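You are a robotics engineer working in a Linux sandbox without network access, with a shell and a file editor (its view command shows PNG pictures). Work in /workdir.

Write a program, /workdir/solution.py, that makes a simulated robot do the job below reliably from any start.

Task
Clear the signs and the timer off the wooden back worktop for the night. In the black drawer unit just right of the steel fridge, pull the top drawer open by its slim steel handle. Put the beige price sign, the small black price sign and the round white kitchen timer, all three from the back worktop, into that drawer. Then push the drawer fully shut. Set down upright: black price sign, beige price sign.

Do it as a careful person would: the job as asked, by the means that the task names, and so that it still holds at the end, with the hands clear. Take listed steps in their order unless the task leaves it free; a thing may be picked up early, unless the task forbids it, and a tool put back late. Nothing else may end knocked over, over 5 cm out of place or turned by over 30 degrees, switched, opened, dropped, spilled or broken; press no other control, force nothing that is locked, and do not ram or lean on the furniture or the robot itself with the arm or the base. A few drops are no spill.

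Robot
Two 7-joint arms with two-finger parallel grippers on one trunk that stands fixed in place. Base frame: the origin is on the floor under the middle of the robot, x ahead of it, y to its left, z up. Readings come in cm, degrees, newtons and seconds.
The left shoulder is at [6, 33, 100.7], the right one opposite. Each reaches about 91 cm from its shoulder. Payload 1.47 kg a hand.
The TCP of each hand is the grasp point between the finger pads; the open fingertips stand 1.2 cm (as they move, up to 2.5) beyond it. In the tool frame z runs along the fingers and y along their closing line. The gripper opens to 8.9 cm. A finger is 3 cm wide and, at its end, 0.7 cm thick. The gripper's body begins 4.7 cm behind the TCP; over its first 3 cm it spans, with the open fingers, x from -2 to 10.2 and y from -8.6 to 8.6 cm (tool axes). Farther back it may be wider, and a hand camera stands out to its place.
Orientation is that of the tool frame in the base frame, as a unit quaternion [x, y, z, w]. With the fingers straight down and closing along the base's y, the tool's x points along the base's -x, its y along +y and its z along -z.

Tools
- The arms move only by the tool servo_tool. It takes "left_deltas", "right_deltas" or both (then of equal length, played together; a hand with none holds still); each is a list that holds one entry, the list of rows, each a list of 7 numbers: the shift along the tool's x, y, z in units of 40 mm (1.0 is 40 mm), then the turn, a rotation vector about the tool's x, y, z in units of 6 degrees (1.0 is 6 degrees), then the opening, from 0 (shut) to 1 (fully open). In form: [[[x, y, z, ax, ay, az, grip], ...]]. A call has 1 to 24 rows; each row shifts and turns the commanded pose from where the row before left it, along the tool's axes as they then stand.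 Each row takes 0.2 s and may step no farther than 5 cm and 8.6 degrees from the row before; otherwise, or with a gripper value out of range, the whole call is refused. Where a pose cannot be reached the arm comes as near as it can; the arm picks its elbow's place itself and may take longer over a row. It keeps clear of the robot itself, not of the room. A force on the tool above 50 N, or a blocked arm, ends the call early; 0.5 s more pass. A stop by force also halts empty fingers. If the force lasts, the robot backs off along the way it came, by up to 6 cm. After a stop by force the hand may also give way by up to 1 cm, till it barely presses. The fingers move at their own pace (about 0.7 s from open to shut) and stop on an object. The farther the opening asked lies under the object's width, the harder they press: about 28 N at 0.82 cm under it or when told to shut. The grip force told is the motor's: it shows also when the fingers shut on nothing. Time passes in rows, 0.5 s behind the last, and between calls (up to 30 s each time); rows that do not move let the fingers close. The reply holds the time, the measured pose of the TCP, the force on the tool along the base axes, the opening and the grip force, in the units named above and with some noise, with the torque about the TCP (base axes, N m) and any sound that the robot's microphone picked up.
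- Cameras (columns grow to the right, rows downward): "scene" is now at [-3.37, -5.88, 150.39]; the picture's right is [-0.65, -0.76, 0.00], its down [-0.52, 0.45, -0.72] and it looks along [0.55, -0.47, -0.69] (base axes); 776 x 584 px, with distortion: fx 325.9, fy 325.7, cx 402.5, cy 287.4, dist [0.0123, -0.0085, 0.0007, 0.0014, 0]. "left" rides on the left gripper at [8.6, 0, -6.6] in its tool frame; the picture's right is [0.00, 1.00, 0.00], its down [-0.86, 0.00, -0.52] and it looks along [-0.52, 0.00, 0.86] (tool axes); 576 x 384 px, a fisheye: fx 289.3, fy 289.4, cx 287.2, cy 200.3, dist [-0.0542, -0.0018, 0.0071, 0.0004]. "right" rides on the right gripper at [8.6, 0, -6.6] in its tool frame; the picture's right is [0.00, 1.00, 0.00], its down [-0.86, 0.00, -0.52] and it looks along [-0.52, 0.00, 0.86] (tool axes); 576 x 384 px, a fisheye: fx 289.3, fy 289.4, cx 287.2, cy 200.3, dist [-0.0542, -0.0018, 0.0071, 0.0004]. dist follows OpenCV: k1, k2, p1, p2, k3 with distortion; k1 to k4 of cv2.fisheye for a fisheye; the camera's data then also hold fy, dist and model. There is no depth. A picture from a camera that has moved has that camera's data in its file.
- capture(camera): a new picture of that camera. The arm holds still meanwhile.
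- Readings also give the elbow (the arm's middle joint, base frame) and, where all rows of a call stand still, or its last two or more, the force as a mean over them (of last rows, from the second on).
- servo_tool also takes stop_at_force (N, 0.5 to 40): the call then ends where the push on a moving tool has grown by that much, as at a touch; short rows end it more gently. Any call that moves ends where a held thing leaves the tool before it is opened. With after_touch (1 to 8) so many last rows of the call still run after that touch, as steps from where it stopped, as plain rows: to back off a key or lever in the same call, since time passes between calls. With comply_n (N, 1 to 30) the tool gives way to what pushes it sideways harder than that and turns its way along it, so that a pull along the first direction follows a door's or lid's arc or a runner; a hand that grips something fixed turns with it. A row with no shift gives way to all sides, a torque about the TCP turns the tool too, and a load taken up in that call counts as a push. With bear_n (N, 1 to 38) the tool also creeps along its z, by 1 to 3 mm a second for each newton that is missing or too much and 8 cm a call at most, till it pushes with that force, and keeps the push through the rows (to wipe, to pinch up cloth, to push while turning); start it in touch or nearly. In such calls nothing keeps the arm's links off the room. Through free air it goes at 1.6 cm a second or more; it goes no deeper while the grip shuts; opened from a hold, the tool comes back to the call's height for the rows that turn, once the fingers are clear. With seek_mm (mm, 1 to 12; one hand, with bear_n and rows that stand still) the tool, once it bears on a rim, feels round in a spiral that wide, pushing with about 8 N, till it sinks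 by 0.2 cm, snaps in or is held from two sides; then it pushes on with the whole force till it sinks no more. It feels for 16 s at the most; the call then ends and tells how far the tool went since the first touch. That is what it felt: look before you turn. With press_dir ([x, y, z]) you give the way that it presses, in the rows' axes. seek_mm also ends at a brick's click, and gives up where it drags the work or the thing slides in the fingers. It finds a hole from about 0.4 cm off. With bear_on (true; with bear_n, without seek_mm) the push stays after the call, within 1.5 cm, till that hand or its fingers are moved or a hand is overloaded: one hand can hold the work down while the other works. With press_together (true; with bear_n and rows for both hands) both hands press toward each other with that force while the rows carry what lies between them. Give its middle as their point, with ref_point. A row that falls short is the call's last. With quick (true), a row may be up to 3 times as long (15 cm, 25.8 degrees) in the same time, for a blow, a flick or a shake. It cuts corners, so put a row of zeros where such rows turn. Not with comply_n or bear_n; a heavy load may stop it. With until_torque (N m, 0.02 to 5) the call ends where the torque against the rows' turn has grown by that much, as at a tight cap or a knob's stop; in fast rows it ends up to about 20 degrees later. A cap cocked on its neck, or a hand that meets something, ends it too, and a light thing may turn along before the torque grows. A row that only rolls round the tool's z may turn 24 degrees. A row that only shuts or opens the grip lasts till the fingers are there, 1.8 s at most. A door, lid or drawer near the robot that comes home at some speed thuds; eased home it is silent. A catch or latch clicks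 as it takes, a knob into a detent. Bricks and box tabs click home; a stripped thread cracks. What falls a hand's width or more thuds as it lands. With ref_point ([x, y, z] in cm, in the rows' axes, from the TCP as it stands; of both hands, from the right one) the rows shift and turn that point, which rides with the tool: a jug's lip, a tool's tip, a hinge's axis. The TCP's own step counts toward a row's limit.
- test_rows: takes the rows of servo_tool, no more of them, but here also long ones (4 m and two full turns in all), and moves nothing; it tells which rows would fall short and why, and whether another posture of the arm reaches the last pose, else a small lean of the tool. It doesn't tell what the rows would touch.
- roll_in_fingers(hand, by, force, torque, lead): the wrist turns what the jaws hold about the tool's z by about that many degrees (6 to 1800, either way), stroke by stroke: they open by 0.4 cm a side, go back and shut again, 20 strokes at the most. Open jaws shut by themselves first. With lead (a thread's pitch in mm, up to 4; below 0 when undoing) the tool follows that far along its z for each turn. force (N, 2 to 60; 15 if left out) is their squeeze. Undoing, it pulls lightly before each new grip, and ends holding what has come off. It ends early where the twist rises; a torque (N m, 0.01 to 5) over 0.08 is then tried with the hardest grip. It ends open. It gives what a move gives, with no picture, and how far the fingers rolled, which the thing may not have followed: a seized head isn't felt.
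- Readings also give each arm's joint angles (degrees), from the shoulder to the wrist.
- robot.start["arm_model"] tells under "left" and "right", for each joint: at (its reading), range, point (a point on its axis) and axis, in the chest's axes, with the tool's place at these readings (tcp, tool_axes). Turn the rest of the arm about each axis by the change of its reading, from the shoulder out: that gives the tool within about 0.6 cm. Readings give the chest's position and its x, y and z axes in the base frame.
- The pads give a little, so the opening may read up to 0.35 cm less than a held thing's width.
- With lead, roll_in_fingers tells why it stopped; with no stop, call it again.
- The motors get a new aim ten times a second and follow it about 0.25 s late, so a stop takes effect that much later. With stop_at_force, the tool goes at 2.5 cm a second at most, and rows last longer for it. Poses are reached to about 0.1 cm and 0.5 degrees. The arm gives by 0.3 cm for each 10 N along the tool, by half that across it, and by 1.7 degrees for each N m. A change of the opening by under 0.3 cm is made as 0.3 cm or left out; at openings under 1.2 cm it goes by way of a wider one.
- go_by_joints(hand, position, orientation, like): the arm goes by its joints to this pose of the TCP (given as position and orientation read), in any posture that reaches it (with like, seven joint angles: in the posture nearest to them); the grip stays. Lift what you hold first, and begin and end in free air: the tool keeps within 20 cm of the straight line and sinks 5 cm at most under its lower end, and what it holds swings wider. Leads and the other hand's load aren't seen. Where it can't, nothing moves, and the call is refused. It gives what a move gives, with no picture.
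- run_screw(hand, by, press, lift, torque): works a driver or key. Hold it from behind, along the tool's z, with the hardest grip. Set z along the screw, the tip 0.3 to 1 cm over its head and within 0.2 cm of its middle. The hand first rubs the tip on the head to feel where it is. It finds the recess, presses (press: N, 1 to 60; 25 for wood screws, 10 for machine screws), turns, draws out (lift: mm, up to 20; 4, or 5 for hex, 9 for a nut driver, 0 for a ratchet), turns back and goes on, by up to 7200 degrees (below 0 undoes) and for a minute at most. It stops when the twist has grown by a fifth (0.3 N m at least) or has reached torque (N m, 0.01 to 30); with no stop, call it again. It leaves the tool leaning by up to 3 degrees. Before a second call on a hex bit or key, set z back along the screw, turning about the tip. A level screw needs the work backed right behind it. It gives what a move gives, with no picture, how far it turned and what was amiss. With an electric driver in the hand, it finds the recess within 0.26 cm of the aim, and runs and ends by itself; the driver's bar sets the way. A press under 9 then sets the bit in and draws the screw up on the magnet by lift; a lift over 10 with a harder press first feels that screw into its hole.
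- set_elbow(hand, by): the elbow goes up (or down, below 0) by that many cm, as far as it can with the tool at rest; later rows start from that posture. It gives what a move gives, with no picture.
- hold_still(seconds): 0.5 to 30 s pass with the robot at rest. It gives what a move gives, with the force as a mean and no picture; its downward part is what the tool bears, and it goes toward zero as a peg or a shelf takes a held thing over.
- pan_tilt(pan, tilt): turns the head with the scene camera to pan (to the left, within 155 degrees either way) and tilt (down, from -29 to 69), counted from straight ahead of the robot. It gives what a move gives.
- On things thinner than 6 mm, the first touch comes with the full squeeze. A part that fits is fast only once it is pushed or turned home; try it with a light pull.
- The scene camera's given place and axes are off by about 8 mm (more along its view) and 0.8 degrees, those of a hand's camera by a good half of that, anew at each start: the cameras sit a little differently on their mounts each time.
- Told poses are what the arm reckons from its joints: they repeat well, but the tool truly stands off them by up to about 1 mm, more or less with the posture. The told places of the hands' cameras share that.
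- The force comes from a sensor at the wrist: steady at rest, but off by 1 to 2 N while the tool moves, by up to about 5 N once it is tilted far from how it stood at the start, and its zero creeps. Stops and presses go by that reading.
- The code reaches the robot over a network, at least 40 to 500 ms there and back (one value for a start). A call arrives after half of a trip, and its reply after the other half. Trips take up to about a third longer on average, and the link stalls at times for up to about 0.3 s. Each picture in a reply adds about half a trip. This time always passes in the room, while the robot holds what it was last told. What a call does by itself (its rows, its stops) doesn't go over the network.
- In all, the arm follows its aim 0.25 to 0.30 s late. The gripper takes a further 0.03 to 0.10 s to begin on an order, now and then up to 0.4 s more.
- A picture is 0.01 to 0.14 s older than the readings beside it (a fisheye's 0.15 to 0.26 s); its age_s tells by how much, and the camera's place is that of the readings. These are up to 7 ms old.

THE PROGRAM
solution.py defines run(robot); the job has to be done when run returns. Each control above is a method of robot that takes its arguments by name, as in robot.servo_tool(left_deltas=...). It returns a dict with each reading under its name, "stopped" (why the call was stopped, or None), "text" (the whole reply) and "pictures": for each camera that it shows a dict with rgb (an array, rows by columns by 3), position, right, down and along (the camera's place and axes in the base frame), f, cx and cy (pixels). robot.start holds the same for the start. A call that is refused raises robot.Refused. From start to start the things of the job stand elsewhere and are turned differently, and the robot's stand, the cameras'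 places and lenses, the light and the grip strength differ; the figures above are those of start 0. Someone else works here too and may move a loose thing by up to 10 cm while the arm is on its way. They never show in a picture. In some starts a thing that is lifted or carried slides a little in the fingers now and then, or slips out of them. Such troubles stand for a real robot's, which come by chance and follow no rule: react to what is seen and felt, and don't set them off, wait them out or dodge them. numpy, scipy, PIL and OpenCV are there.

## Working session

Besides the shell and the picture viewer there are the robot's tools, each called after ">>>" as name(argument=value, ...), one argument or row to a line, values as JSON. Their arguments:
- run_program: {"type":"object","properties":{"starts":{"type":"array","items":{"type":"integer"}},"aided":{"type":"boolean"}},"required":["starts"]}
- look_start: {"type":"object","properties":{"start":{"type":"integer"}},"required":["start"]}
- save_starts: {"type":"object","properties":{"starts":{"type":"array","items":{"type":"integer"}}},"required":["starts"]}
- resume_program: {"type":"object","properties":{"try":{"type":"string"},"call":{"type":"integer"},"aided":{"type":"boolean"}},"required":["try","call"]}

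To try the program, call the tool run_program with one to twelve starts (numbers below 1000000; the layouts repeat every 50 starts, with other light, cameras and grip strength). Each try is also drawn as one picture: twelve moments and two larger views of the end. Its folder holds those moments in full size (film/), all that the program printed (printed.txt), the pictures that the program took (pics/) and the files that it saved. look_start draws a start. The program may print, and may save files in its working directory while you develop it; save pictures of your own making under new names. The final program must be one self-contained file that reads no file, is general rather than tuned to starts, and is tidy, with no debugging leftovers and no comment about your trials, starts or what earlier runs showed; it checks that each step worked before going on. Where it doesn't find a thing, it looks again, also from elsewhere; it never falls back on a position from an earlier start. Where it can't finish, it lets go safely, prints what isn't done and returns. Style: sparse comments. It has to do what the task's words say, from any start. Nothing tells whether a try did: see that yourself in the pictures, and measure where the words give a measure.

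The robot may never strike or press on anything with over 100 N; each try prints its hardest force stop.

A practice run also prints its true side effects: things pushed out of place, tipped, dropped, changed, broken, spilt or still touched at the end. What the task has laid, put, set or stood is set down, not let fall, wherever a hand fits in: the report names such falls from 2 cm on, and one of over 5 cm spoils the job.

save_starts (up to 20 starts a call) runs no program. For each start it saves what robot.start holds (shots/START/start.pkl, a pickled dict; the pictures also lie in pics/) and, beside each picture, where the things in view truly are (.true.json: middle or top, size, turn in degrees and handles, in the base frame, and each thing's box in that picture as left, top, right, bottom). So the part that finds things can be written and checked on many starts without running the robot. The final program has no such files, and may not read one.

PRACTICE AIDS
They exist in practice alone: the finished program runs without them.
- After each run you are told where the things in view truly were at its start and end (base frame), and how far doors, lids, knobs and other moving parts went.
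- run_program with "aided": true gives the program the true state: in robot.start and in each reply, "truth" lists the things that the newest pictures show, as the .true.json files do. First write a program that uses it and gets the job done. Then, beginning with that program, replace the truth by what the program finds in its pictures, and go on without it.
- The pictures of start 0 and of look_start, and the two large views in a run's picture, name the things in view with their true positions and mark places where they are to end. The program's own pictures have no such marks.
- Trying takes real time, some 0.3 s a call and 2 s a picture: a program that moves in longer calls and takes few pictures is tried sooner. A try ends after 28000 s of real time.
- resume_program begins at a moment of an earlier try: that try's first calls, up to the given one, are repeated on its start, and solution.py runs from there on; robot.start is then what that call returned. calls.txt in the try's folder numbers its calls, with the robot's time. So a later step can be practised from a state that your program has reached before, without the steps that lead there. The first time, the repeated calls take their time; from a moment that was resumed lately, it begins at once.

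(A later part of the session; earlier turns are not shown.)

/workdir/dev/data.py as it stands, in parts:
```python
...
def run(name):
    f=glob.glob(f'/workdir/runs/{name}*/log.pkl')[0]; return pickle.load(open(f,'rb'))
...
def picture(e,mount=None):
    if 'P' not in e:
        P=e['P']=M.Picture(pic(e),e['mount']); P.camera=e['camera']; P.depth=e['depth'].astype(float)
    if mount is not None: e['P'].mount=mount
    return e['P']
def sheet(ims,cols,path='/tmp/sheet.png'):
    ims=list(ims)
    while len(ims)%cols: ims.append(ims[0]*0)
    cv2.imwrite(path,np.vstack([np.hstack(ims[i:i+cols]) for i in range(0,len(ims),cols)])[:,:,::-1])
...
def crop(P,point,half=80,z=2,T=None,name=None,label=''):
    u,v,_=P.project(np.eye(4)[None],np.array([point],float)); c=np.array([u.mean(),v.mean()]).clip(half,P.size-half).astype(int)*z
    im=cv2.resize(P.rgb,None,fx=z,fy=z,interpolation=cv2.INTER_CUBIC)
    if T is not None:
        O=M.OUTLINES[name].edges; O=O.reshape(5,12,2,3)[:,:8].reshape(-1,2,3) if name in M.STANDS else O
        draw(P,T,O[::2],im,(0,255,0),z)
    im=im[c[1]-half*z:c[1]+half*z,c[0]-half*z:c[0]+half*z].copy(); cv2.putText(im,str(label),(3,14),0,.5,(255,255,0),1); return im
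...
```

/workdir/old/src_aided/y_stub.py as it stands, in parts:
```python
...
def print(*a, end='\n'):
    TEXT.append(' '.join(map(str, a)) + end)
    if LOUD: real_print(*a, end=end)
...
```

```bash
cd /workdir; cat src/f_job.py src/x_drop.py src/y_debug.py
```

```text
class Job(Watcher):
    def __init__(self, robot):
        super().__init__(robot)
        self.reserved = []
        self.staged = {name: [] for name in GRIP_WIDTHS}
        self.alarms = dict.fromkeys(GRIP_WIDTHS, 0)
        self.shoves = 0
        self.stowed = set()

    def slide(self, goal):
        """Take the drawer by its handle to `goal`, in as many strokes as the arms need."""
        body = self.body
        for _ in range(6):
            if abs(self.out - goal) < (2.5 if goal else 0.8):
                return
            rooms = {hand: self.room(hand) + self.others() for hand in HANDS}
            for hand, way, path, end in plan_stroke(self.arms, self.out, goal, rooms):
                if self.go(hand, path[0], HANDLE_OPENING):
                    break
            else:
                raise Failure('no arm reaches the handle')
            if body.move(hand, way[0]) and body.move(hand, way[2], stop_at_force=10) and 0.7 < body.grip(hand, 0) < 1.5:
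                self.stroke(hand, way[2], end)
            body.grip(hand, HANDLE_OPENING)
            body.move(hand, body.tool(hand) @ shift(z=-7))
            self.measure_drawer()
        raise Failure('the drawer does not go where it should')

    def stroke(self, hand, start, end):
        """Gently, so that what stands in the drawer stays standing; the last of the way home goes by force."""
        body, travel = self.body, self.out - (end or 1.0)
        ease = (1 - np.cos(np.linspace(0, np.pi, 24)[1:])) / 2
        if body.move(hand, shift(ease * travel) @ start) and not end:
            body.press(hand, (1, 0, 0), 14, 3.0)
        self.set_out(self.out - (body.tool(hand) - start)[0, 3])

    def plan(self, name, detour):
        """The best grasp and carry: straight into the drawer, or first to a handier place."""
        T, others, bases = self.things[name], self.others(name), supports(self.out)
        rooms = {hand: self.room(hand) + drawer_solids(self.out) for hand in HANDS}
        targets = ((drawer_spots(name, self.out, self.reserved * (name != TIMER)), 0),
                   (worktop_spots(name, self.arms, self.staged[name]), detour))
        best, least = None, np.inf
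        for twists, rocks, floor in PINCH_KINDS[:1 if name == TIMER else None]:
            if least < floor:
                break
            found = []
            for hand, arm in self.arms.items():
                pinches = timer_pinches(T) if name == TIMER else sign_pinches(name, T, twists, rocks, arm)
                found += grasps(arm, hand, name, pinches, rooms[hand], bases, others)
            for grasp in distinct(name, found, 8):
                for spots, extra in targets:
                    if grasp.cost + extra + 1.2 < least:
                        carry = plan_carry(self.arms[grasp.hand], grasp.path[-1], name, grasp.seat, grasp.hold,
                                           spots, rooms[grasp.hand], bases, others)
                        if carry and grasp.cost + 0.6 * carry.cost + extra < least:
                            best, least = (grasp, carry), grasp.cost + 0.6 * carry.cost + extra
        return best

    def reserve(self):
        """Keep the signs away from where the wide open hand is to leave the timer."""
        plan = self.plan(TIMER, np.inf)
        if plan:
            balls = gripper_balls(RELEASES[TIMER])
            self.reserved = thing_solids(TIMER, plan[1].end) + [
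                Solid((0, 0, 0, 0, -r, 15), pose(c), r) for c, r in zip(apply(plan[1].way[-1], balls[:, :3]), balls[:, 3])]

    def holds(self, hand, name):
        return abs(self.body.width(hand) - GRIP_WIDTHS[name]) < (0.5 if name == TIMER else 0.2)

    def pick(self, name, grasp):
        body, hand = self.body, grasp.hand
        if not self.go(hand, grasp.path[0], grasp.opening):
            return False
        ready = body.move(hand, grasp.way[:3], step=1.5) and body.arrived(hand, grasp.way[2])
        if not ready or self.alarms[name] < 3 and not self.undisturbed(name, hand):
            self.alarms[name] += ready
            body.move(hand, grasp.way[1::-1], step=1.5)
            return False
        if body.move(hand, grasp.way[-1], stop_at_force=8):
            if grasp.spans[0] > 1 and name != TIMER:
                spans = np.maximum(np.minimum(grasp.spans, grasp.opening), 1.3)
                body.move(hand, grasp.closing[[0, 0, 0, 1, 2, 3, 4, 5, 6]], step=0.3,
                          openings=np.concatenate([np.linspace(grasp.opening, spans[0], 4)[1:], spans[1:]]))
            body.grip(hand, 0)
            if self.holds(hand, name):
                return True
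            body.grip(hand, grasp.opening)
        body.move(hand, grasp.way[-2::-1], step=1.5)
        return False

    def carry(self, name, grasp, way):
        """Bring the held thing to the end of the way, or back if that is barred, and set it down."""
        body, hand, end = self.body, grasp.hand, way[-1]
        if not (body.move(hand, way[1:5], step=1.5) and self.holds(hand, name)
                and body.move(hand, way[5:-4], step=1.8) and body.arrived(hand, way[-5])):
            body.grip(hand, 0)
            here, end = np.linalg.norm((way - body.tool(hand))[1:, :3, 3], axis=1).argmin(), way[0]
            if self.holds(hand, name):
                body.move(hand, way[1:][here::-1], step=1.5)
        zero = body.force(hand)
        if self.holds(hand, name) and (body.tool(hand) - end)[2, 3] > 3.5:
            body.move(hand, shift(z=3) @ end, stop_at_force=5)
        self.set_down(hand, RELEASES[name], zero)
        x, y, _, yaw = placement(body.tool(hand) @ inverse(grasp.hold))[:4]
        self.things[name] = level((x, y, yaw), WORKTOP if x > 0 else DRAWER_FLOOR)
        if x > 0:
            self.staged[name].append(self.things[name])
        body.move(hand, shift(z=np.clip(WORKTOP + 3 - body.tool(hand)[2, 3], 7.5, 13)) @ body.tool(hand), step=1.5)

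    def set_down(self, hand, opening, zero):
        """Lower what the hand holds till it rests, and let go."""
        for _ in range(3):
            if self.body.width(hand) < 0.1:
                return
            if self.body.press(hand, BELOW, 4, 3.0, zero) > 2:
                break
        self.body.grip(hand, opening)

    def bear_on(self, touch, force):
        """Set the shut fingertips on the thing; gives the force sensor's zero, or None if they miss it."""
        body, hand = self.body, touch.hand
        if not self.go(hand, touch.path[0], 0):
            return None
        if body.move(hand, touch.way[0]) and body.move(hand, touch.way[1], stop_at_force=6):
            zero = body.force(hand)
            if body.press(hand, BELOW, force, 3.0, zero) > force / 2 and (touch.way[2] - body.tool(hand))[2, 3] < 1.6:
                return zero
        body.move(hand, touch.way[0])
        return None

    def stand_up(self, name):
        """One step toward getting a fallen sign back onto its foot."""
        attitude, frame = attitude_of(name, self.things[name])
        inside = in_drawer(frame)
        near = drawer_solids(self.out) + self.others(name) + [Solid(WORKTOP_SLAB)] * inside
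        rooms = {hand: self.room(hand) + near for hand in HANDS}
        righting, shoves = plan_righting(self.arms, name, attitude, frame, rooms), []
        if not righting or righting.cost > 7:
            x, y = grid(np.arange(11 - self.out, -3, 2.0) if inside else np.arange(7, 24, 3.0), np.arange(-14, 15, 3.5))
            options = plan_shoves(self.arms, name, attitude, frame, rooms, stack(x, y, frame[2, 3]))
            shoves = list(islice(options, 1 + self.shoves % 4))
        if shoves:
            self.shoves += 1
            self.shove(name, *shoves[-1])
        elif not (righting and self.tip(name, righting)):
            if attitude == ON_FACE:
                self.things[name] = turned_round(name, self.things[name])
            elif not righting:
                raise Failure(f'there is no way to stand the {name} up')

    def shove(self, name, touch, force):
        body, hand, move = self.body, touch.hand, pose((touch.way[3] - touch.way[2])[:3, 3])
        if force:
            zero = self.bear_on(touch, force)
            if zero is None:
                return
            body.move(hand, move @ body.tool(hand), step=0.5, **body.bearing(hand, BELOW, force, zero))
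        elif self.go(hand, touch.path[0], 0):
            body.move(hand, touch.way[:4], stop_at_force=4)
        else:
            return
        body.move(hand, shift(z=11) @ body.tool(hand))
        self.things[name] = move @ self.things[name]

    def tip(self, name, touch):
        """Draw the sign's crest along till it sinks; False if the fingers find no crest."""
        attitude, frame = attitude_of(name, self.things[name])
        body, hand, depth, force = self.body, touch.hand, STANDS[name][2], RIGHTING_FORCE[attitude]
        zero = self.bear_on(touch, force)
        if zero is None:
            return False
        top = body.tool(hand)[2, 3]
        for _ in range(round(3 * depth) + 3):
            ahead = pose(-0.5 * frame[:3, 1]) @ body.tool(hand)
            if not body.move(hand, ahead, step=0.1, **body.bearing(hand, BELOW, force, zero)):
                break
            if top - body.tool(hand)[2, 3] > SINK[attitude] * depth:
                self.things[name] = standing(name, attitude, frame)
                break
        body.move(hand, pose((0, 0, 10) - frame[:3, 1]) @ body.tool(hand), step=0.5)
        return True

    def put_away(self, name):
        """Look, and do the next thing that it needs, till it is seen to be in the drawer as it should be."""
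        for attempt in range(12):
            self.look_at(name)
            if name in STANDS and attitude_of(name, self.things[name])[0] != UPRIGHT:
                self.stand_up(name)
            elif in_drawer(self.things[name]):
                return
            else:
                plan = self.plan(name, 5 + 10 * attempt)
                if plan is None:
                    raise Failure(f'there is no way to take the {name}')
                if self.pick(name, plan[0]):
                    self.carry(name, plan[0], plan[1].way)
        raise Failure(f'the {name} does not get into the drawer')

    def work(self):
        self.survey()
        self.slide(self.wide)
        self.reserve()
        # The signs come up twice: later work in the drawer may upset them.
        for name in (BEIGE, BLACK, TIMER, BEIGE, BLACK):
            try:
                self.put_away(name)
                self.stowed.add(name)
            except Failure as failure:
                self.stowed.discard(name)
                print(f'Left for now: {failure}.')
        self.slide(0)
        for hand in HANDS:
            self.park(hand)

    def let_go(self):
        for hand in HANDS:
            if self.body.opening[hand] == 0:
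                self.set_down(hand, min(self.body.width(hand) + 2.5, OPEN), self.body.force(hand))
                self.body.move(hand, self.body.tool(hand) @ shift(z=-7))


def run(robot):
    job, undone = Job(robot), []
    try:
        job.work()
    except Exception as error:
        print(f'Stopped: {error}.')
        undone.append('shutting the drawer')
        job.let_go()
    undone[:0] = [f'putting away the {name}' for name in GRIP_WIDTHS if name not in job.stowed]
    print('Not done: ' + ', '.join(undone) + '.' if undone else 'Done.')

_carry = Job.carry
def carry(self, name, grasp, way):
    done = self.__dict__.setdefault('dropped', set())
    if name in done: return _carry(self, name, grasp, way)
    done.add(name); body, hand = self.body, grasp.hand
    rng = np.random.default_rng(int(abs(body.mount[0, 3]) * 1000) + len(done))
    n = int(rng.choice([8, 14, 17, 20, 21, 21, 22, 22]))
    body.move(hand, way[1:5], step=1.5); body.move(hand, way[5:n], step=1.8)
    U = body.tool(hand) @ inverse(grasp.hold); rock = rng.choice([-35, -20, 0, 25, 45]) * (1.0 if n > 14 else 0.6)
    pivot = pose(body.tool(hand)[:3, 3], U[:3, :3]); T = pivot @ turn('x', rock) @ inverse(pivot) @ body.tool(hand)
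    arm = self.arms[hand]; q, ok = arm.solve(T[None], body.joints(hand)[None])
    if ok[0] and arm.clearance(q, 4, self.room(hand) + drawer_solids(self.out) + supports(self.out) + self.others(name))[0] > 0.3: body.move(hand, T, step=1)
    log('DROP', name, n, placement(body.tool(hand) @ inverse(grasp.hold)))
    body.grip(hand, RELEASES[name] + 0.5)
    x, y, _, yaw = placement(U)[:4]; self.things[name] = level((x, y, yaw), WORKTOP if x > 0 else DRAWER_FLOOR)
    body.move(hand, shift(z=np.clip(WORKTOP + 3 - body.tool(hand)[2, 3], 7.5, 13)) @ body.tool(hand), step=1.5)
Job.carry = carry


import pickle, time, traceback
np.set_printoptions(precision=1, suppress=True, linewidth=220)
LOG, TEXT, TRUTH, LOUD, KEEP = [], [], [], False, True
def log(*a):
    TEXT.append(' '.join('%.2f' % x if isinstance(x, (float, np.floating)) else str(x) for x in a) + '\n')
    if LOUD: print(TEXT[-1], end='')
def after(cls, name):
    def deco(f):
        old = getattr(cls, name)
        def new(self, *a, **k):
            t = time.process_time()
            try: r = old(self, *a, **k)
            except Exception as e:
                if not getattr(e, 'told', 0): log('RAISED', name, repr(e), '' if isinstance(e, Failure) else traceback.format_exc()); e.told = 1
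                raise
            self.cpu = time.process_time() - t
            f(self, r, *a, **k); return r
        setattr(cls, name, new)
    return deco
def where(name, T):
    att, F = attitude_of(name, T); return '%s %s' % (placement(F)[:4], '' if att == UPRIGHT else att)
@after(Body, 'servo')
def _(s, r, hand, rows, **o):
    if not r: log('STOP', hand, s.reading['time_s'], s.tool(hand)[:3, 3], list(o), s.reading['stopped'][:110])
@after(Body, 'swing')
def _(s, r, hand, a, b):
    if not r: log('SWING', hand, s.reading['time_s'], a.round(), b.round(), s.joints(hand).round(), s.reading['stopped'])
@after(Body, 'travel')
def _(s, r, hand, goal, solids):
    if not r: log('NO WAY', hand, s.joints(hand).round(), goal.round())
@after(Body, 'arrived')
def _(s, r, hand, T):
    if not r: log('SHORT', hand, *apart(s.tool(hand), T))
@after(Body, 'set_mount')
def _(s, r, mount): log('mount', placement(mount)[[0, 1, 3]])
@after(Body, 'press')
def _(s, r, hand, d, force, *a): log('  press', float(r), s.tool(hand)[:3, 3], s.width(hand))
_init = Picture.__init__
def init(self, data, mount): _init(self, data, mount); self.data = data
Picture.__init__ = init
@after(Watcher, 'picture')
def _(s, r, camera, data=None):
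    if KEEP:
        d = dict(r.data); d['png'] = cv2.imencode('.jpg', d.pop('rgb'), [cv2.IMWRITE_JPEG_QUALITY, 97])[1]; r.number = len(LOG)
        LOG.append(dict(cam=camera, pic=d, camera=r.camera, mount=s.body.mount, things=dict(s.things), out=s.out, depth=r.depth.astype(np.float16), t=s.body.reading['time_s'], truth=TRUTH[:]))
@after(Watcher, 'look')
def _(s, r, target, distance, wish):
    if not r: log('NO VIEW', np.array(target))
@after(Watcher, 'sight')
def _(s, r, name, pictures, *a):
    log(' sight', name, [getattr(p, 'number', 0) for p in pictures], where(name, r[0][1]), [round(v) for v, _ in r])
@after(Watcher, 'confirm')
def _(s, r, name):
    if not r: log('UNCONFIRMED', name)
    for t in TRUTH:
        if t['name'] == {BEIGE: 'beige price sign', BLACK: 'price sign', TIMER: 'kitchen timer'}.get(name) and 'centre' in t:
            c = apply(s.body.mount, [t['centre']])[0]; T = s.things[name]
            m = apply(T, [(0, 0, 1.7) if name == TIMER else (0, {BEIGE: 1.85, BLACK: 1.15}[name], {BEIGE: 4.0, BLACK: 2.85}[name])])[0]
            if np.linalg.norm(c - m) > 0.9: log('WRONG', name, 'true', c, t.get('yaw'), 'mine', m, where(name, T))
@after(Watcher, 'measure_drawer')
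def _(s, r, *a): log('drawer', float(s.out), 'pic', len(LOG) - 1, 't', s.body.reading['time_s'])
@after(Job, 'stroke')
def _(s, r, hand, *a): log('stroke', hand, float(s.out), s.body.width(hand))
@after(Watcher, 'strays')
def _(s, r, p, name):
    if r: log('STRAYS', r, getattr(p, 'number', 0))
@after(Watcher, 'undisturbed')
def _(s, r, name, hand):
    if not r: log('ALARM', name, len(LOG) - 1)
@after(Job, 'plan')
def _(s, r, name, detour):
    if r is None: return log('NO PLAN', name, detour)
    g, c = r
    log('plan', name, g.hand, g.cost, g.opening, 'pitch', np.degrees(np.arcsin(-g.way[-1][2, 2])).round(), (placement(g.seat) - placement(s.things[name]) + 180)[3:5] % 360 - 180, c.cost, placement(c.end)[:4], 'cpu %.0f' % s.cpu)
@after(Job, 'pick')
def _(s, r, name, g): log('picked' if r else 'NOT PICKED', name, s.body.width(g.hand), 't', s.body.reading['time_s'])
@after(Job, 'carry')
def _(s, r, name, g, way): log('carried' if s.body.opening[g.hand] else 'LOST', name, where(name, s.things[name]))
@after(Job, 'tip')
def _(s, r, name, t): log('TIP', name, r, t.hand, t.cost, where(name, s.things[name]))
@after(Job, 'shove')
def _(s, r, name, t, force): log('SHOVE', force, (t.way[3] - t.way[2])[:2, 3], name, t.hand, t.cost, where(name, s.things[name]))
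_run = run
class Proxy:
    def __init__(s, robot): s.r = robot
    def __getattr__(s, k): return getattr(s.r, k)
    def capture(s, **k):
        r = s.r.capture(**k); TRUTH[:] = r.get('truth') or []; return r
def run(robot):
    try: _run(Proxy(robot))
    finally:
        log('cpu', time.process_time())
        if KEEP: open('notes.txt', 'w').write(''.join(TEXT)); pickle.dump(LOG, open('log.pkl', 'wb'))
```

```bash
cd /workdir; cat dev/data.py; cat dev/state.py; for s in 62 64 65 68; do echo == $s; grep -n -A8 "DROP timer" runs/029_start$s/notes.txt | cut -c1-200; done
```

```text
import sys,pickle,glob,time; sys.path[:0]=['/workdir/dev']
import numpy as np,cv2
from fake import module,Fake
M,g=module('a_geom.py','b_plan.py','c_vision.py','d_body.py','e_watch.py','f_job.py')
np.set_printoptions(precision=1,suppress=True,linewidth=200)
def run(name):
    f=glob.glob(f'/workdir/runs/{name}*/log.pkl')[0]; return pickle.load(open(f,'rb'))
def pic(e):
    d=dict(e['pic']); d['rgb']=cv2.imdecode(d.pop('png'),1); return d
def picture(e,mount=None):
    if 'P' not in e:
        P=e['P']=M.Picture(pic(e),e['mount']); P.camera=e['camera']; P.depth=e['depth'].astype(float)
    if mount is not None: e['P'].mount=mount
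    return e['P']
def sheet(ims,cols,path='/tmp/sheet.png'):
    ims=list(ims)
    while len(ims)%cols: ims.append(ims[0]*0)
    cv2.imwrite(path,np.vstack([np.hstack(ims[i:i+cols]) for i in range(0,len(ims),cols)])[:,:,::-1])
def draw(P,T,outline,im=None,col=(0,255,0),zoom=1):
    if im is None: im=cv2.resize(P.rgb,None,fx=zoom,fy=zoom,interpolation=cv2.INTER_CUBIC)
    u,v,d=P.project(T[None],outline.reshape(-1,3)); uv=(np.stack([u[0],v[0]],1)+.5)*zoom-.5
    for a,b in uv.reshape(-1,2,2):
        if np.abs(a-b).max()<200*zoom and np.abs(a).max()<2000*zoom: cv2.line(im,tuple((a*16).astype(int).tolist()),tuple((b*16).astype(int).tolist()),col,1,cv2.LINE_AA,4)
    return im
def crop(P,point,half=80,z=2,T=None,name=None,label=''):
    u,v,_=P.project(np.eye(4)[None],np.array([point],float)); c=np.array([u.mean(),v.mean()]).clip(half,P.size-half).astype(int)*z
    im=cv2.resize(P.rgb,None,fx=z,fy=z,interpolation=cv2.INTER_CUBIC)
    if T is not None:
        O=M.OUTLINES[name].edges; O=O.reshape(5,12,2,3)[:,:8].reshape(-1,2,3) if name in M.STANDS else O
        draw(P,T,O[::2],im,(0,255,0),z)
    im=im[c[1]-half*z:c[1]+half*z,c[0]-half*z:c[0]+half*z].copy(); cv2.putText(im,str(label),(3,14),0,.5,(255,255,0),1); return im
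if __name__=='__main__':
    L=run(sys.argv[1]); pt=eval(sys.argv[2]); ns=eval(sys.argv[3]); half=int(sys.argv[4]) if len(sys.argv)>4 else 80
    sheet([crop(picture(L[i],L[-1]['mount']),pt,half,160//half or 1,label=i) for i in ns],4)
from data import *
def job(name,i):
    L=run(name); e=L[i]; lay=int(glob.glob(f'/workdir/runs/{name}*')[0].split('start')[1])%50
    j=g['Job'](Fake(M,lay)); j.body.set_mount(e['mount']); j.plan_rests(); j.things=dict(e['things']); j.out=e['out']; j.unsure=False
    return j,L
== 62
48:DROP timer 22 [-11.1  11.5  89.2 -14.8  24.5  -0. ]
49- sight timer [33] [-18.   12.1  76.8 109.9] on its back [122, 57]
50- sight timer [33, 34] [ -18.2   12.    76.8 -160. ] on its back [226, 33]
51- sight beige sign [35] [ -6.8  -6.1  76.8 -42.1]  [199, 41, 26]
52- sight beige sign [35, 36] [ -6.8  -6.2  76.8 -41.7]  [337, 36, 34]
53- sight black sign [37] [-15.3 -12.9  76.8 -25.4]  [237, 122, 40]
54- sight black sign [37, 38] [-15.3 -12.8  76.8 -25.6]  [385, 89, 47]
55-stroke left 5.01 1.12
56-drawer 4.60 pic 39 t 542.80
== 64
46:DROP timer 20 [-7.6 10.3 93.2 -0.2  0.3  0.1]
47- sight timer [31] [-7.6 -1.5 76.8  6.1] on its back [213, 42]
48- sight timer [31, 32] [-7.6 -1.6 76.8  6.3] on its back [304, 36]
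49- sight beige sign [33] [-11.  -12.7  76.8  30.6]  [379, 141, 77]
50- sight beige sign [33, 34] [-11.  -12.6  76.8  31.5]  [344, 90, 56]
51- sight black sign [35] [ -15.7    0.1   76.8 -135.5]  [234, 130, 85]
52- sight black sign [35, 36] [ -15.6   -0.3   76.8 -133.7]  [256, 104, 76]
53-stroke right 14.82 1.15
54-drawer 14.60 pic 37 t 442.60
== 65
45:DROP timer 22 [ -13.8  -12.8   89.2 -105.4   24.9    0.4]
46- sight timer [30] [ -6.3  -4.9  76.8 151.3] on its back [121, 26]
47- sight timer [30, 31] [ -6.2  -5.   76.8 154.2] on its back [245, 29]
48- sight beige sign [32] [-11.6   7.3  76.8 -61.2]  [260, 37, 29]
49- sight beige sign [32, 33] [-11.5   7.5  76.8 -60.9]  [396, 25, 9]
50- sight black sign [34] [ -17.7    2.5   76.8 -121.4]  [244, 60, 44]
51- sight black sign [34, 35] [ -17.7    2.3   76.8 -119.2]  [462, 70, 70]
52-stroke right 15.11 1.16
53-drawer 14.30 pic 36 t 461.50
== 68
56:DROP timer 22 [-12.6  -7.3  90.1 -14.6  45.   -0.6]
57- sight timer [55] [-16.9 -11.3  76.8 -62.9] on its back [174, 46]
58- sight timer [55, 56] [-16.9 -11.4  76.8 -64.1] on its back [366, 29]
59- sight beige sign [57] [-13.7  10.   76.8 -75.9]  [189, 68, 34]
60- sight beige sign [57, 58] [-13.7   9.9  76.8 -75.4]  [427, 56, 31]
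61- sight black sign [59] [  34.9   16.8   91.  -179.2] on its back [77, 48, 44]
62- sight black sign [59, 60] [35.4  5.6 91.   5.7] on its face [97, 77, 73]
63- sight black sign [59, 60, 61] [ 34.4  10.3  91.  -12.6] on its face [125, 72, 72]
64- sight black sign [59, 60, 61, 62] [35.4  5.6 91.   6.1] on its face [172, 70, 69]
```

```bash
cd /workdir; cat > /tmp/lt.py <<'E'
import sys; sys.path.insert(0,'/workdir/dev')
from data import *
ims=[]
for r,pt,ns in (('029_start62',(-18.2,12,80),(33,34)),('029_start64',(-7.6,-1.6,80),(31,32)),('029_start65',(-6.2,-5,80),(30,31)),('029_start68',(-16.9,-11.4,80),(55,56))):
    L=run(r)
    for i in ns:
        ims.append(crop(picture(L[i]),pt,60,3,label=f'{r[-2:]}:{i}'))
        print(r,i,[ (t['centre'],t.get('size'),t.get('yaw'),t) for t in L[i]['truth'] if 'timer' in t['name']][:1])
sheet(ims,4)
E
python3 /tmp/lt.py | cut -c1-400
```

```text
029_start62 33 [([39.3, 19.5, 79.9], [6.2, 6.2, 3.4], -161.0, {'name': 'kitchen timer', 'centre': [39.3, 19.5, 79.9], 'size': [6.2, 6.2, 3.4], 'yaw': -161.0, 'tilt': 90, 'foot_top_z': [76.5, 83.2]})]
029_start62 34 [([39.3, 19.5, 79.9], [6.2, 6.2, 3.4], -161.0, {'name': 'kitchen timer', 'centre': [39.3, 19.5, 79.9], 'size': [6.2, 6.2, 3.4], 'yaw': -161.0, 'tilt': 90, 'foot_top_z': [76.5, 83.2]})]
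029_start64 31 [([49.2, 8.6, 79.9], [6.2, 6.2, 3.4], -175.0, {'name': 'kitchen timer', 'centre': [49.2, 8.6, 79.9], 'size': [6.2, 6.2, 3.4], 'yaw': -175.0, 'tilt': 90, 'foot_top_z': [75.9, 83.8]})]
029_start64 32 [([49.2, 8.6, 79.9], [6.2, 6.2, 3.4], -175.0, {'name': 'kitchen timer', 'centre': [49.2, 8.6, 79.9], 'size': [6.2, 6.2, 3.4], 'yaw': -175.0, 'tilt': 90, 'foot_top_z': [75.9, 83.8]})]
029_start65 30 [([54.9, 13.1, 79.9], [6.2, 6.2, 3.4], 151.0, {'name': 'kitchen timer', 'centre': [54.9, 13.1, 79.9], 'size': [6.2, 6.2, 3.4], 'yaw': 151.0, 'tilt': 90, 'foot_top_z': [76.4, 83.3]})]
029_start65 31 [([54.9, 13.1, 79.9], [6.2, 6.2, 3.4], 151.0, {'name': 'kitchen timer', 'centre': [54.9, 13.1, 79.9], 'size': [6.2, 6.2, 3.4], 'yaw': 151.0, 'tilt': 90, 'foot_top_z': [76.4, 83.3]})]
029_start68 55 [([41.4, -26.5, 79.8], [6.2, 6.2, 3.4], -64.0, {'name': 'kitchen timer', 'centre': [41.4, -26.5, 79.8], 'size': [6.2, 6.2, 3.4], 'yaw': -64.0, 'tilt': 90, 'foot_top_z': [75.7, 84.0]})]
029_start68 56 [([41.4, -26.5, 79.8], [6.2, 6.2, 3.4], -64.0, {'name': 'kitchen timer', 'centre': [41.4, -26.5, 79.8], 'size': [6.2, 6.2, 3.4], 'yaw': -64.0, 'tilt': 90, 'foot_top_z': [75.7, 84.0]})]
```

View /tmp/sheet.png

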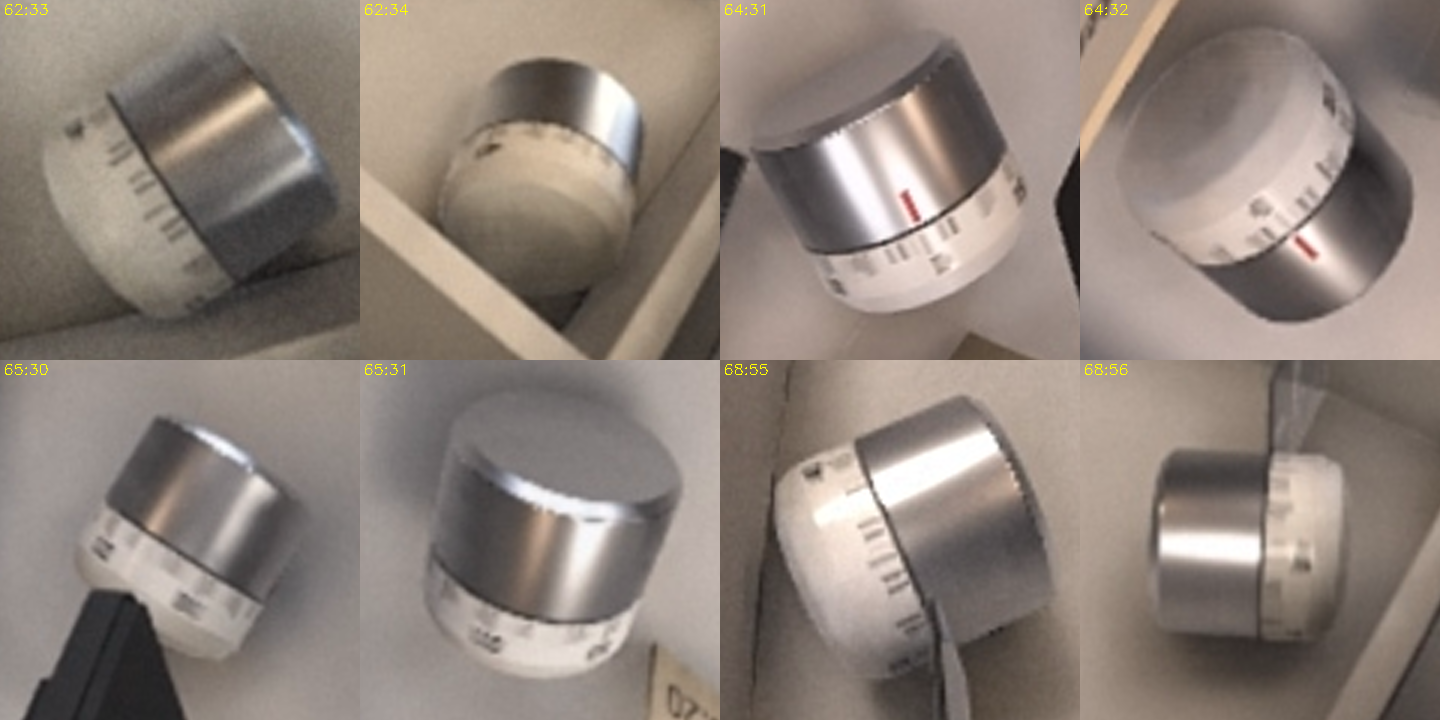

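```bash
cd /workdir; ls runs/029_start62 runs/029_start62/film | head -50; cat runs/029_start62/printed.txt; cat runs/029_start66/notes.txt | cut -c1-180 | head -120
```

```text
runs/029_start62:
calls.txt
film
film.png
log.pkl
notes.txt
pics
printed.txt
solution.py

runs/029_start62/film:
00_0s.png
01_27s.png
02_58s.png
03_84s.png
04_112s.png
05_144s.png
06_195s.png
07_241s.png
08_299s.png
09_370s.png
10_483s.png
11_578s.png
Done.
mount [ 0.  0. -0.]
mount [-57.1 -13.7  -0.2]
mount [-57.  -13.9  -0.2]
drawer 3.30 pic 9 t 54.70
 sight mug [3, 4, 5, 6, 7, 8, 9] [ 14.5  12.2  91.  -75. ]  [914]
 sight jug [3, 4, 5, 6, 7, 8, 9] [ 13.   24.4  91.  -80.7]  [421]
 sight timer [3, 4, 5, 6, 7, 8, 9] [ 15.4 -28.3  91.   -0. ]  [435]
 sight beige sign [3, 4, 5, 6, 7, 8, 9] [ 30.8 -10.5  91.    2.3]  [291]
 sight black sign [3, 4, 5, 6, 7, 8, 9] [ 13.1 -20.2  91.  -14.2]  [250]
stroke right 28.87 1.11
drawer 28.90 pic 10 t 92.40
plan timer right 2.30 8.90 pitch 60.00 [0. 0.] 3.68 [ -9.4 -12.5  76.8  -0. ] cpu 8
 sight beige sign [11] [ 30.7 -10.7  91.    0.7]  [303, 98, 51]
 sight beige sign [11, 12] [ 30.9 -10.6  91.    1.6]  [402, 124, 62]
plan beige sign left 1.46 4.60 pitch 51.00 [0. 0.] 2.18 [-11.4  10.   76.8 105. ] cpu 2
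picked beige sign 0.30 t 132.70
STOP left 143.30 [-9.3  3.  98.4] [] stopped in row 6 (left hand): the held thing left the tool; the commanded pose is now the measured one
DROP beige sign 20 [ -6.    8.1  94.7  91.9 -30.6  -0.1]
 sight beige sign [14] [ 3.5 -3.4 76.8 54.7] on its face [191, 116, 87]
 sight beige sign [14, 15] [ 3.5 -3.3 76.8 54.2] on its face [376, 137, 63]
  press 3.60 [-2.8  0.5 83.4] 0.00
TIP beige sign True right 4.51 [-3.2  1.5 76.8 54.2] 
 sight beige sign [16] [ 3.6 -3.4 76.8 54.3] on its face [258, 105, 42]
 sight beige sign [16, 17] [  -3.1    1.5   76.8 -126.5] on its face [493, 72, 70]
  press 3.80 [-2.8  0.5 83.4] 0.00
TIP beige sign True right 4.56 [-3.1  1.5 76.8 53.5] 
 sight beige sign [18] [ 3.7 -3.4 76.8 54.2] on its face [263, 106, 55]
 sight beige sign [18, 19] [  -3.     1.6   76.8 -126.7] on its face [501, 78, 69]
  press 4.20 [-2.6  0.6 83.4] 0.00
TIP beige sign True right 5.05 [-3.   1.6 76.8 53.3] 
 sight beige sign [20] [ 3.7 -3.4 76.8 54.5] on its face [251, 108, 54]
 sight beige sign [20, 21] [  -3.1    1.7   76.8 -125.5] on its face [393, 73, 48]
  press 3.70 [-2.7  0.7 83.3] 0.00
TIP beige sign True right 4.74 [-3.1  1.7 76.8 54.5] 
 sight beige sign [22] [  -3.     1.6   76.8 -125.7] on its face [256, 105, 49]
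 sight beige sign [22, 23] [  -3.     1.6   76.8 -125.8] on its face [484, 90, 65]
  press 4.10 [-2.6  0.6 83.4] 0.00
TIP beige sign True right 5.32 [-3.   1.6 76.8 54.2] 
 sight beige sign [24] [ 3.9 -3.3 76.8 54.4] on its face [260, 118, 49]
 sight beige sign [24, 25] [ 3.8 -3.3 76.8 54.1] on its face [420, 86, 56]
  press 3.70 [-2.8  0.  83.3] 0.00
TIP beige sign True right 5.99 [-2.9  1.6 76.8 54.1] 
 sight beige sign [26] [ 3.9 -3.3 76.8 54.3] on its face [259, 112, 52]
 sight beige sign [26, 27] [  -3.     1.8   76.8 -126.1] on its face [368, 82, 49]
  press 3.80 [-2.6  0.8 83.3] 0.00
TIP beige sign True right 5.14 [-3.   1.8 76.8 53.9] 
 sight beige sign [28] [  -2.9    1.7   76.8 -126.4] on its face [263, 95, 64]
 sight beige sign [28, 29] [  -2.9    1.8   76.8 -126.4] on its face [406, 91, 53]
  press 3.80 [-2.8  0.2 83.3] 0.00
TIP beige sign True right 5.81 [-2.9  1.8 76.8 53.6] 
 sight beige sign [30] [  -2.8    1.7   76.8 -126.4] on its face [241, 100, 70]
 sight beige sign [30, 31] [ 3.9 -3.1 76.8 53.8] on its face [413, 76, 56]
STOP right 507.90 [-2.5  0.4 83.7] ['stop_at_force'] stopped in row 4 (right hand): the force on the tool changed by as much as was asked; the commanded pose now l
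SHOVE 5 [-4.8 -0.6] beige sign right 3.02 [  -2.7    1.8   76.8 -126.2] on its face
 sight beige sign [32] [ 4.4 -3.  76.8 54.2] on its face [359, 131, 102]
 sight beige sign [32, 33] [  -2.4    1.9   76.8 -126. ] on its face [608, 149, 141]
STOP right 538.30 [-2.4  1.7 83.1] ['stop_at_force'] stopped in row 4 (right hand): the force on the tool changed by as much as was asked; the commanded pose now l
SHOVE 5 [-5.1  2.8] beige sign right 3.86 [  -2.4    1.9   76.8 -126. ] on its face
 sight beige sign [34] [  -1.1    1.1   76.8 -127.6] on its face [320, 108, 106]
 sight beige sign [34, 35] [  -1.1    1.1   76.8 -127.3] on its face [475, 117, 101]
STOP right 566.00 [-1.3 -0.8 83.4] ['stop_at_force'] stopped in row 4 (right hand): the force on the tool changed by as much as was asked; the commanded pose now l
SHOVE 5 [-6.4  0.1] beige sign right 5.75 [  -1.1    1.1   76.8 -127.3] on its face
 sight black sign [36] [ 12.6 -20.3  91.  -16.1]  [213, 54, 26]
 sight black sign [36, 37] [ 12.7 -20.3  91.  -14.7]  [310, 68, 27]
plan black sign left 1.67 4.60 pitch 70.00 [0. 0.] 1.34 [-15.4  12.5  76.8 -90. ] cpu 2
picked black sign 0.33 t 597.30
DROP black sign 20 [-13.2   8.7  93.2 -80.5  -0.1  -0.2]
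 sight black sign [39] [-11.5   8.4  76.8 -75.3] on its back [143, 69, 49]
 sight black sign [39, 40] [-11.6   8.2  76.8 -73.9] on its back [353, 58, 50]
  press 8.90 [-10.8   8.4  81.8] 0.00
TIP black sign True left 0.21 [-14.5   7.3  76.8 -73.9] 
 sight black sign [41] [-12.2   7.8  76.8 -74.7]  [251, 95, 83]
 sight black sign [41, 42] [-12.1   7.9  76.8 -75.1]  [429, 88, 68]
 sight timer [43] [ 15.5 -28.5  91.   -0. ]  [142, 37]
 sight timer [43, 44] [ 15.5 -28.5  91.   -0. ]  [346, 71]
plan timer left 2.25 8.90 pitch 50.00 [0. 0.] 1.56 [ -7.4 -12.5  76.8  -0. ] cpu 2
picked timer 6.22 t 680.90
DROP timer 22 [ -7.3 -14.8  90.1   0.  -35.2   0.1]
 sight timer [46] [ -4.  -14.1  76.8  -0. ]  [150, 73]
 sight timer [46, 47] [ -4.1 -14.   76.8  -0. ]  [171, 46]
 sight beige sign [48] [  -0.8    1.3   76.8 -126.4] on its face [155, 70, 44]
 sight beige sign [48, 49] [  -0.8    1.    76.8 -127.4] on its face [352, 140, 85]
 sight beige sign [50] [  -1.     1.1   76.8 -126.7] on its face [223, 60, 47]
 sight beige sign [50, 51] [  -0.8    1.2   76.8 -126.8] on its face [420, 79, 53]
 sight beige sign [52] [  -0.6    1.1   76.8 -126.8] on its face [291, 115, 81]
 sight beige sign [52, 53] [  -0.6    1.1   76.8 -127.3] on its face [422, 83, 52]
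 sight beige sign [54] [  -0.8    1.1   76.8 -126.1] on its face [166, 85, 49]
 sight beige sign [54, 55] [  -0.6    0.8   76.8 -127.7] on its face [368, 88, 61]
 sight beige sign [56] [  -0.9    1.    76.8 -127.9] on its face [130, 81, 72]
 sight beige sign [56, 57] [  -0.7    0.8   76.8 -127.8] on its face [344, 137, 53]
 sight beige sign [58] [  -0.7    1.2   76.8 -126.5] on its face [306, 62, 57]
 sight beige sign [58, 59] [  -0.7    1.2   76.8 -126.6] on its face [414, 72, 66]
 sight beige sign [60] [  -0.7    1.4   76.8 -127.5] on its face [154, 73, 40]
 sight beige sign [60, 61] [  -0.7    1.1   76.8 -127.8] on its face [434, 169, 37]
 sight beige sign [62] [  -0.9    0.9   76.8 -127.1] on its face [286, 88, 78]
 sight beige sign [62, 63] [  -0.7    0.9   76.8 -128.6] on its face [465, 61, 43]
 sight beige sign [64] [  -0.8    1.3   76.8 -126.9] on its face [134, 75, 62]
 sight beige sign [64, 65] [  -0.6    0.8   76.8 -128.2] on its face [330, 136, 61]
 sight beige sign [66] [  -0.9    1.1   76.8 -127.4] on its face [301, 75, 43]
 sight beige sign [66, 67] [  -0.8    1.    76.8 -127.4] on its face [519, 139, 53]
 sight beige sign [68] [  -0.5    1.3   76.8 -126.6] on its face [238, 47, 46]
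 sight beige sign [68, 69] [  -0.8    1.    76.8 -125.6] on its face [442, 56, 48]
 sight beige sign [70] [  -0.6    1.1   76.8 -127.4] on its face [374, 99, 87]
 sight beige sign [70, 71] [  -0.6    1.2   76.8 -127.2] on its face [477, 105, 100]
 sight black sign [72] [-12.3   8.2  76.8 -74.4]  [178, 37, 13]
 sight black sign [72, 73] [-12.3   8.   76.8 -75.3]  [359, 48, 18]
stroke right 5.06 1.15
drawer 5.30 pic 74 t 958.30
  press 15.44 [-0.5 -0.1 80.5] 1.15
stroke right 0.19 1.15
drawer 0.40 pic 75 t 985.00
cpu 137.64
```

```bash
cd /workdir; grep -l "held thing left" runs/*/notes.txt runs/*/printed.txt 2>/dev/null | while read f; do echo "== $f"; grep -B2 -A4 "held thing left" $f | cut -c1-170; done | head -150; ls runs | wc -l
```

```text
== runs/022_start53/notes.txt
   lift black sign t 224.2 [ 16.2 -18.   95.5] in hand [-0.1 -0.5  1.9] yaw 81.0 tilt 0 [92.6, 98.4]
   above black sign t 230.2 [-13.8 -13.8  95.7] in hand [-0.1 -0.5  1.9] yaw 15.0 tilt 0 [92.8, 98.6]
lowered [-0.  -0.   4.8] [0.1 0.3 0. ] [-0.3  0.3 -0.4] stopped in row 6 (right hand): the held thing left the tool; the commanded pose is now the measured one
LOST lowering stopped in row 6 (right hand): the held thing left the tool; the commanded pose is now the measured one 72]
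chest axes: [[1.0, 0.0, 0.0], [0.0, 1.0, 0.0], [0.0, 0.0, 1.0]]
head pan, tilt: [12.1, 43.0]
stopped in row 6 (right hand): the held thing left the tool; the commanded pose is now the measured one
   lost black sign t 235.6 [-12.4 -11.5  77.7] in hand [ 1.8 -4.2  7.9] yaw 29.0 tilt 99 [75.9, 79.5]
   lost black sign t 235.6 [-12.4 -11.5  77.7] in hand [ 1.8 -4.2  7.9] yaw 29.0 tilt 99 [75.9, 79.5]
   look black sign t 240.8 [-12.4 -11.5  77.7] in hand [-6.9 -1.1 17.8] yaw 29.0 tilt 99 [75.9, 79.5]
   look black sign t 243.1 [-12.4 -11.5  77.7] in hand [-6.4 -1.1 18.8] yaw 29.0 tilt 99 [75.9, 79.5]
== runs/022_start58/notes.txt
   lift beige sign t 124.9 [29.9 -7.7 96.8] in hand [-4.2  1.   2.8] yaw 49.0 tilt 0 [92.7, 100.8]
   above beige sign t 130.7 [-11.1   9.6  96.4] in hand [-4.1  1.   3.1] yaw 104.0 tilt 3 [92.1, 100.8]
lowered [ 0.   0.  12.4] [0.  0.4 0.7] [ 0.1  0.  -0.6] stopped in row 2 (right hand): the held thing left the tool; the commanded pose is now the measured one
LOST lowering stopped in row 2 (right hand): the held thing left the tool; the commanded pose is now the measured one xes: [[1.0, 0.0, 0.0], [0.0, 1.0, 0.0], [0.0, 0.0, 1
head pan, tilt: [8.6, 45.5]
heard: thud
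stopped in row 2 (right hand): the held thing left the tool; the commanded pose is now the measured one
   lost beige sign t 132.9 [-10.8   7.5  77.7] in hand [ 4.   4.5 15.7] yaw 58.0 tilt 106 [74.6, 80.9]
   lost beige sign t 132.9 [-10.8   7.5  77.7] in hand [ 4.   4.5 15.7] yaw 58.0 tilt 106 [74.6, 80.9]
   look beige sign t 139.9 [-10.8   7.5  77.7] in hand [-8.4  0.2 18.1] yaw 58.0 tilt 106 [74.6, 80.9]
   look beige sign t 145.6 [-10.8   7.5  77.7] in hand [-4.8 -4.5 20.4] yaw 58.0 tilt 106 [74.6, 80.9]
== runs/022_start66/notes.txt
   pinch beige sign t 113.8 [30.7 -8.5 95. ] in hand [ 3.2 -1.   3.7] yaw 1.0 tilt 0 [91.0, 99.1]
   lift beige sign t 115.3 [30.7 -8.5 96.6] in hand [ 3.3 -1.   3.7] yaw 1.0 tilt 1 [92.4, 100.7]
LOST carrying stopped in row 14 (left hand): the held thing left the tool; the commanded pose is now the measured one es: [[1.0, 0.0, 0.0], [0.0, 1.0, 0.0], [0.0, 0.0, 1.
head pan, tilt: [12.1, 43.1]
heard: thud
stopped in row 14 (left hand): the held thing left the tool; the commanded pose is now the measured one
   lost beige sign t 122.5 [-9.1  1.5 77.7] in hand [-12.6  -5.   14.8] yaw 66.0 tilt 106 [74.6, 80.9]
   lost beige sign t 122.5 [-9.1  1.5 77.7] in hand [-12.6  -5.   14.8] yaw 66.0 tilt 106 [74.6, 80.9]
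REFUSED left [ 22. -21. -11.  96. -15.  70.  71.] [-15. -50.   0.  95.   0.  45.   0.] it found no way there; nothing moved
   look beige sign t 135.9 [-9.1  1.5 77.7] in hand [-8.6  0.6 18.1] yaw 66.0 tilt 106 [74.6, 80.9]
== runs/022_start78/notes.txt
   lift beige sign t 103.2 [ 30.4 -26.3 106.9] in hand [ 0.7 -1.1  1.6] yaw 92.0 tilt 0 [102.8, 110.9]
   above beige sign t 109.8 [ -8.9  -9.6 106.8] in hand [ 0.6 -1.   1.6] yaw 30.0 tilt 0 [102.7, 110.8]
lowered [ 0.  0. 17.] [ 0.4 -0.2  0.5] [-0.4  0.  -0.2] stopped in row 4 (right hand): the held thing left the tool; the commanded pose is now the measured one
LOST lowering stopped in row 4 (right hand): the held thing left the tool; the commanded pose is now the measured one s: [[1.0, 0.0, 0.0], [0.0, 1.0, 0.0], [0.0, 0.0, 1.0
head pan, tilt: [-30.9, 43.2]
heard: thud
stopped in row 4 (right hand): the held thing left the tool; the commanded pose is now the measured one
   lost beige sign t 114.2 [ -7.6 -11.1  80.9] in hand [ 6.7 -3.  17.4] yaw 51.0 tilt 2 [76.8, 85.0]
   lost beige sign t 114.2 [ -7.7 -11.   80.8] in hand [ 6.8 -3.1 17.5] yaw 51.0 tilt 0 [76.7, 84.8]
   look beige sign t 119.7 [ -7.7 -11.   80.8] in hand [-4.4  1.3 18.9] yaw 51.0 tilt 0 [76.7, 84.8]
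   look beige sign t 127.7 [ -7.7 -11.   80.8] in hand [-4.1  0.8 18.6] yaw 51.0 tilt 0 [76.7, 84.8]
== runs/026_start54/notes.txt
plan black sign left 2.52 4.60 pitch 61.00 [0. 0.] 3.96 [ -13.6   -5.    76.8 -165. ] cpu 2
picked black sign 0.29 t 209.80
STOP left 223.80 [-16.1  -7.   88.3] ['stop_at_force'] stopped in row 5 (left hand): the held thing left the tool; the commanded pose is now the measured one
LOST black sign [ -13.7   -5.    76.8 -165.2] 
 sight black sign [19] [ -18.6   -6.5   76.8 -141. ] on its back [180, 91, 56]
 sight black sign [19, 20] [ -18.7   -6.4   76.8 -141.5] on its back [411, 95, 80]
  press 6.40 [-17.9  -7.4  81.8] 0.00
== runs/029_start66/notes.txt
plan beige sign left 1.46 4.60 pitch 51.00 [0. 0.] 2.18 [-11.4  10.   76.8 105. ] cpu 2
picked beige sign 0.30 t 132.70
STOP left 143.30 [-9.3  3.  98.4] [] stopped in row 6 (left hand): the held thing left the tool; the commanded pose is now the measured one
DROP beige sign 20 [ -6.    8.1  94.7  91.9 -30.6  -0.1]
 sight beige sign [14] [ 3.5 -3.4 76.8 54.7] on its face [191, 116, 87]
 sight beige sign [14, 15] [ 3.5 -3.3 76.8 54.2] on its face [376, 137, 63]
  press 3.60 [-2.8  0.5 83.4] 0.00
== runs/012_start13/printed.txt
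   pinch beige sign t 128.4 [ 20.6 -15.1  95. ] in hand [-0.8  1.   3.5] yaw -128.0 tilt 56 [91.0, 99.0] 
   lift beige sign t 131.6 [ 20.9 -15.3 103.8] in hand [-0.8  1.   4.2] yaw -128.0 tilt 56 [99.7, 107.9] 
LOST carrying stopped in row 19 (left hand): the held thing left the tool; the commanded pose is now the measured one .0, 0.0001, 0.0], [-0.0001, 1.0, 0.0], [0.0, 0.0, 1.
head pan, tilt: [15.3, 40.5]
heard: thud
stopped in row 19 (left hand): the held thing left the tool; the commanded pose is now the measured one
   lost beige sign t 142.0 [-5.1  9.  77.7] in hand [-2.8 10.6 26.9] yaw 167.0 tilt 106 [74.6, 80.9] 
   lost beige sign t 142.0 [-5.1  9.  77.7] in hand [-2.8 10.6 26.9] yaw 167.0 tilt 106 [74.6, 80.9] 
   look beige sign t 148.7 [-5.1  9.  77.7] in hand [-4.7  0.1 16.5] yaw 167.0 tilt 106 [74.6, 80.9] 
FAILURE no way to take the beige sign
== runs/012_start5/printed.txt
   lift beige sign t 93.9 [ 15.6 -23.  102. ] in hand [-0.8  1.1  3.3] yaw 77.0 tilt 12 [97.6, 106.4] 
   above beige sign t 98.6 [ -8.8 -10.4 102.4] in hand [-0.9  1.   3.2] yaw 105.0 tilt 0 [98.3, 106.4] 
lowered [-0.   0.1  6.2] [-0.2 -0.1  0.9] [0.2 0.  0. ] stopped in row 7 (left hand): the held thing left the tool; the commanded pose is now the measured one
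LOST lowering stopped in row 7 (left hand): the held thing left the tool; the commanded pose is now the measured one 0.7]
chest axes: [[1.0, 0.0, 0.0], [0.0, 1.0, 0.0], [0.0, 0.0, 1.0]]
head pan, tilt: [16.2, 42.6]
stopped in row 7 (left hand): the held thing left the tool; the commanded pose is now the measured one
   lost beige sign t 105.4 [-15.2 -12.4  77.7] in hand [-2.   9.4 10.5] yaw 109.0 tilt 106 [74.6, 80.9] 
   lost beige sign t 105.4 [-15.2 -12.4  77.7] in hand [-2.   9.4 10.5] yaw 109.0 tilt 106 [74.6, 80.9] 
   look beige sign t 112.0 [-15.2 -12.4  77.7] in hand [-7.  -0.  20.5] yaw 109.0 tilt 106 [74.6, 80.9] 
plan beige sign right 0.8 4.6 pitch 73.0 [0. 0.] 1.9 [-11.1  10.   76.8 105. ]
72
```

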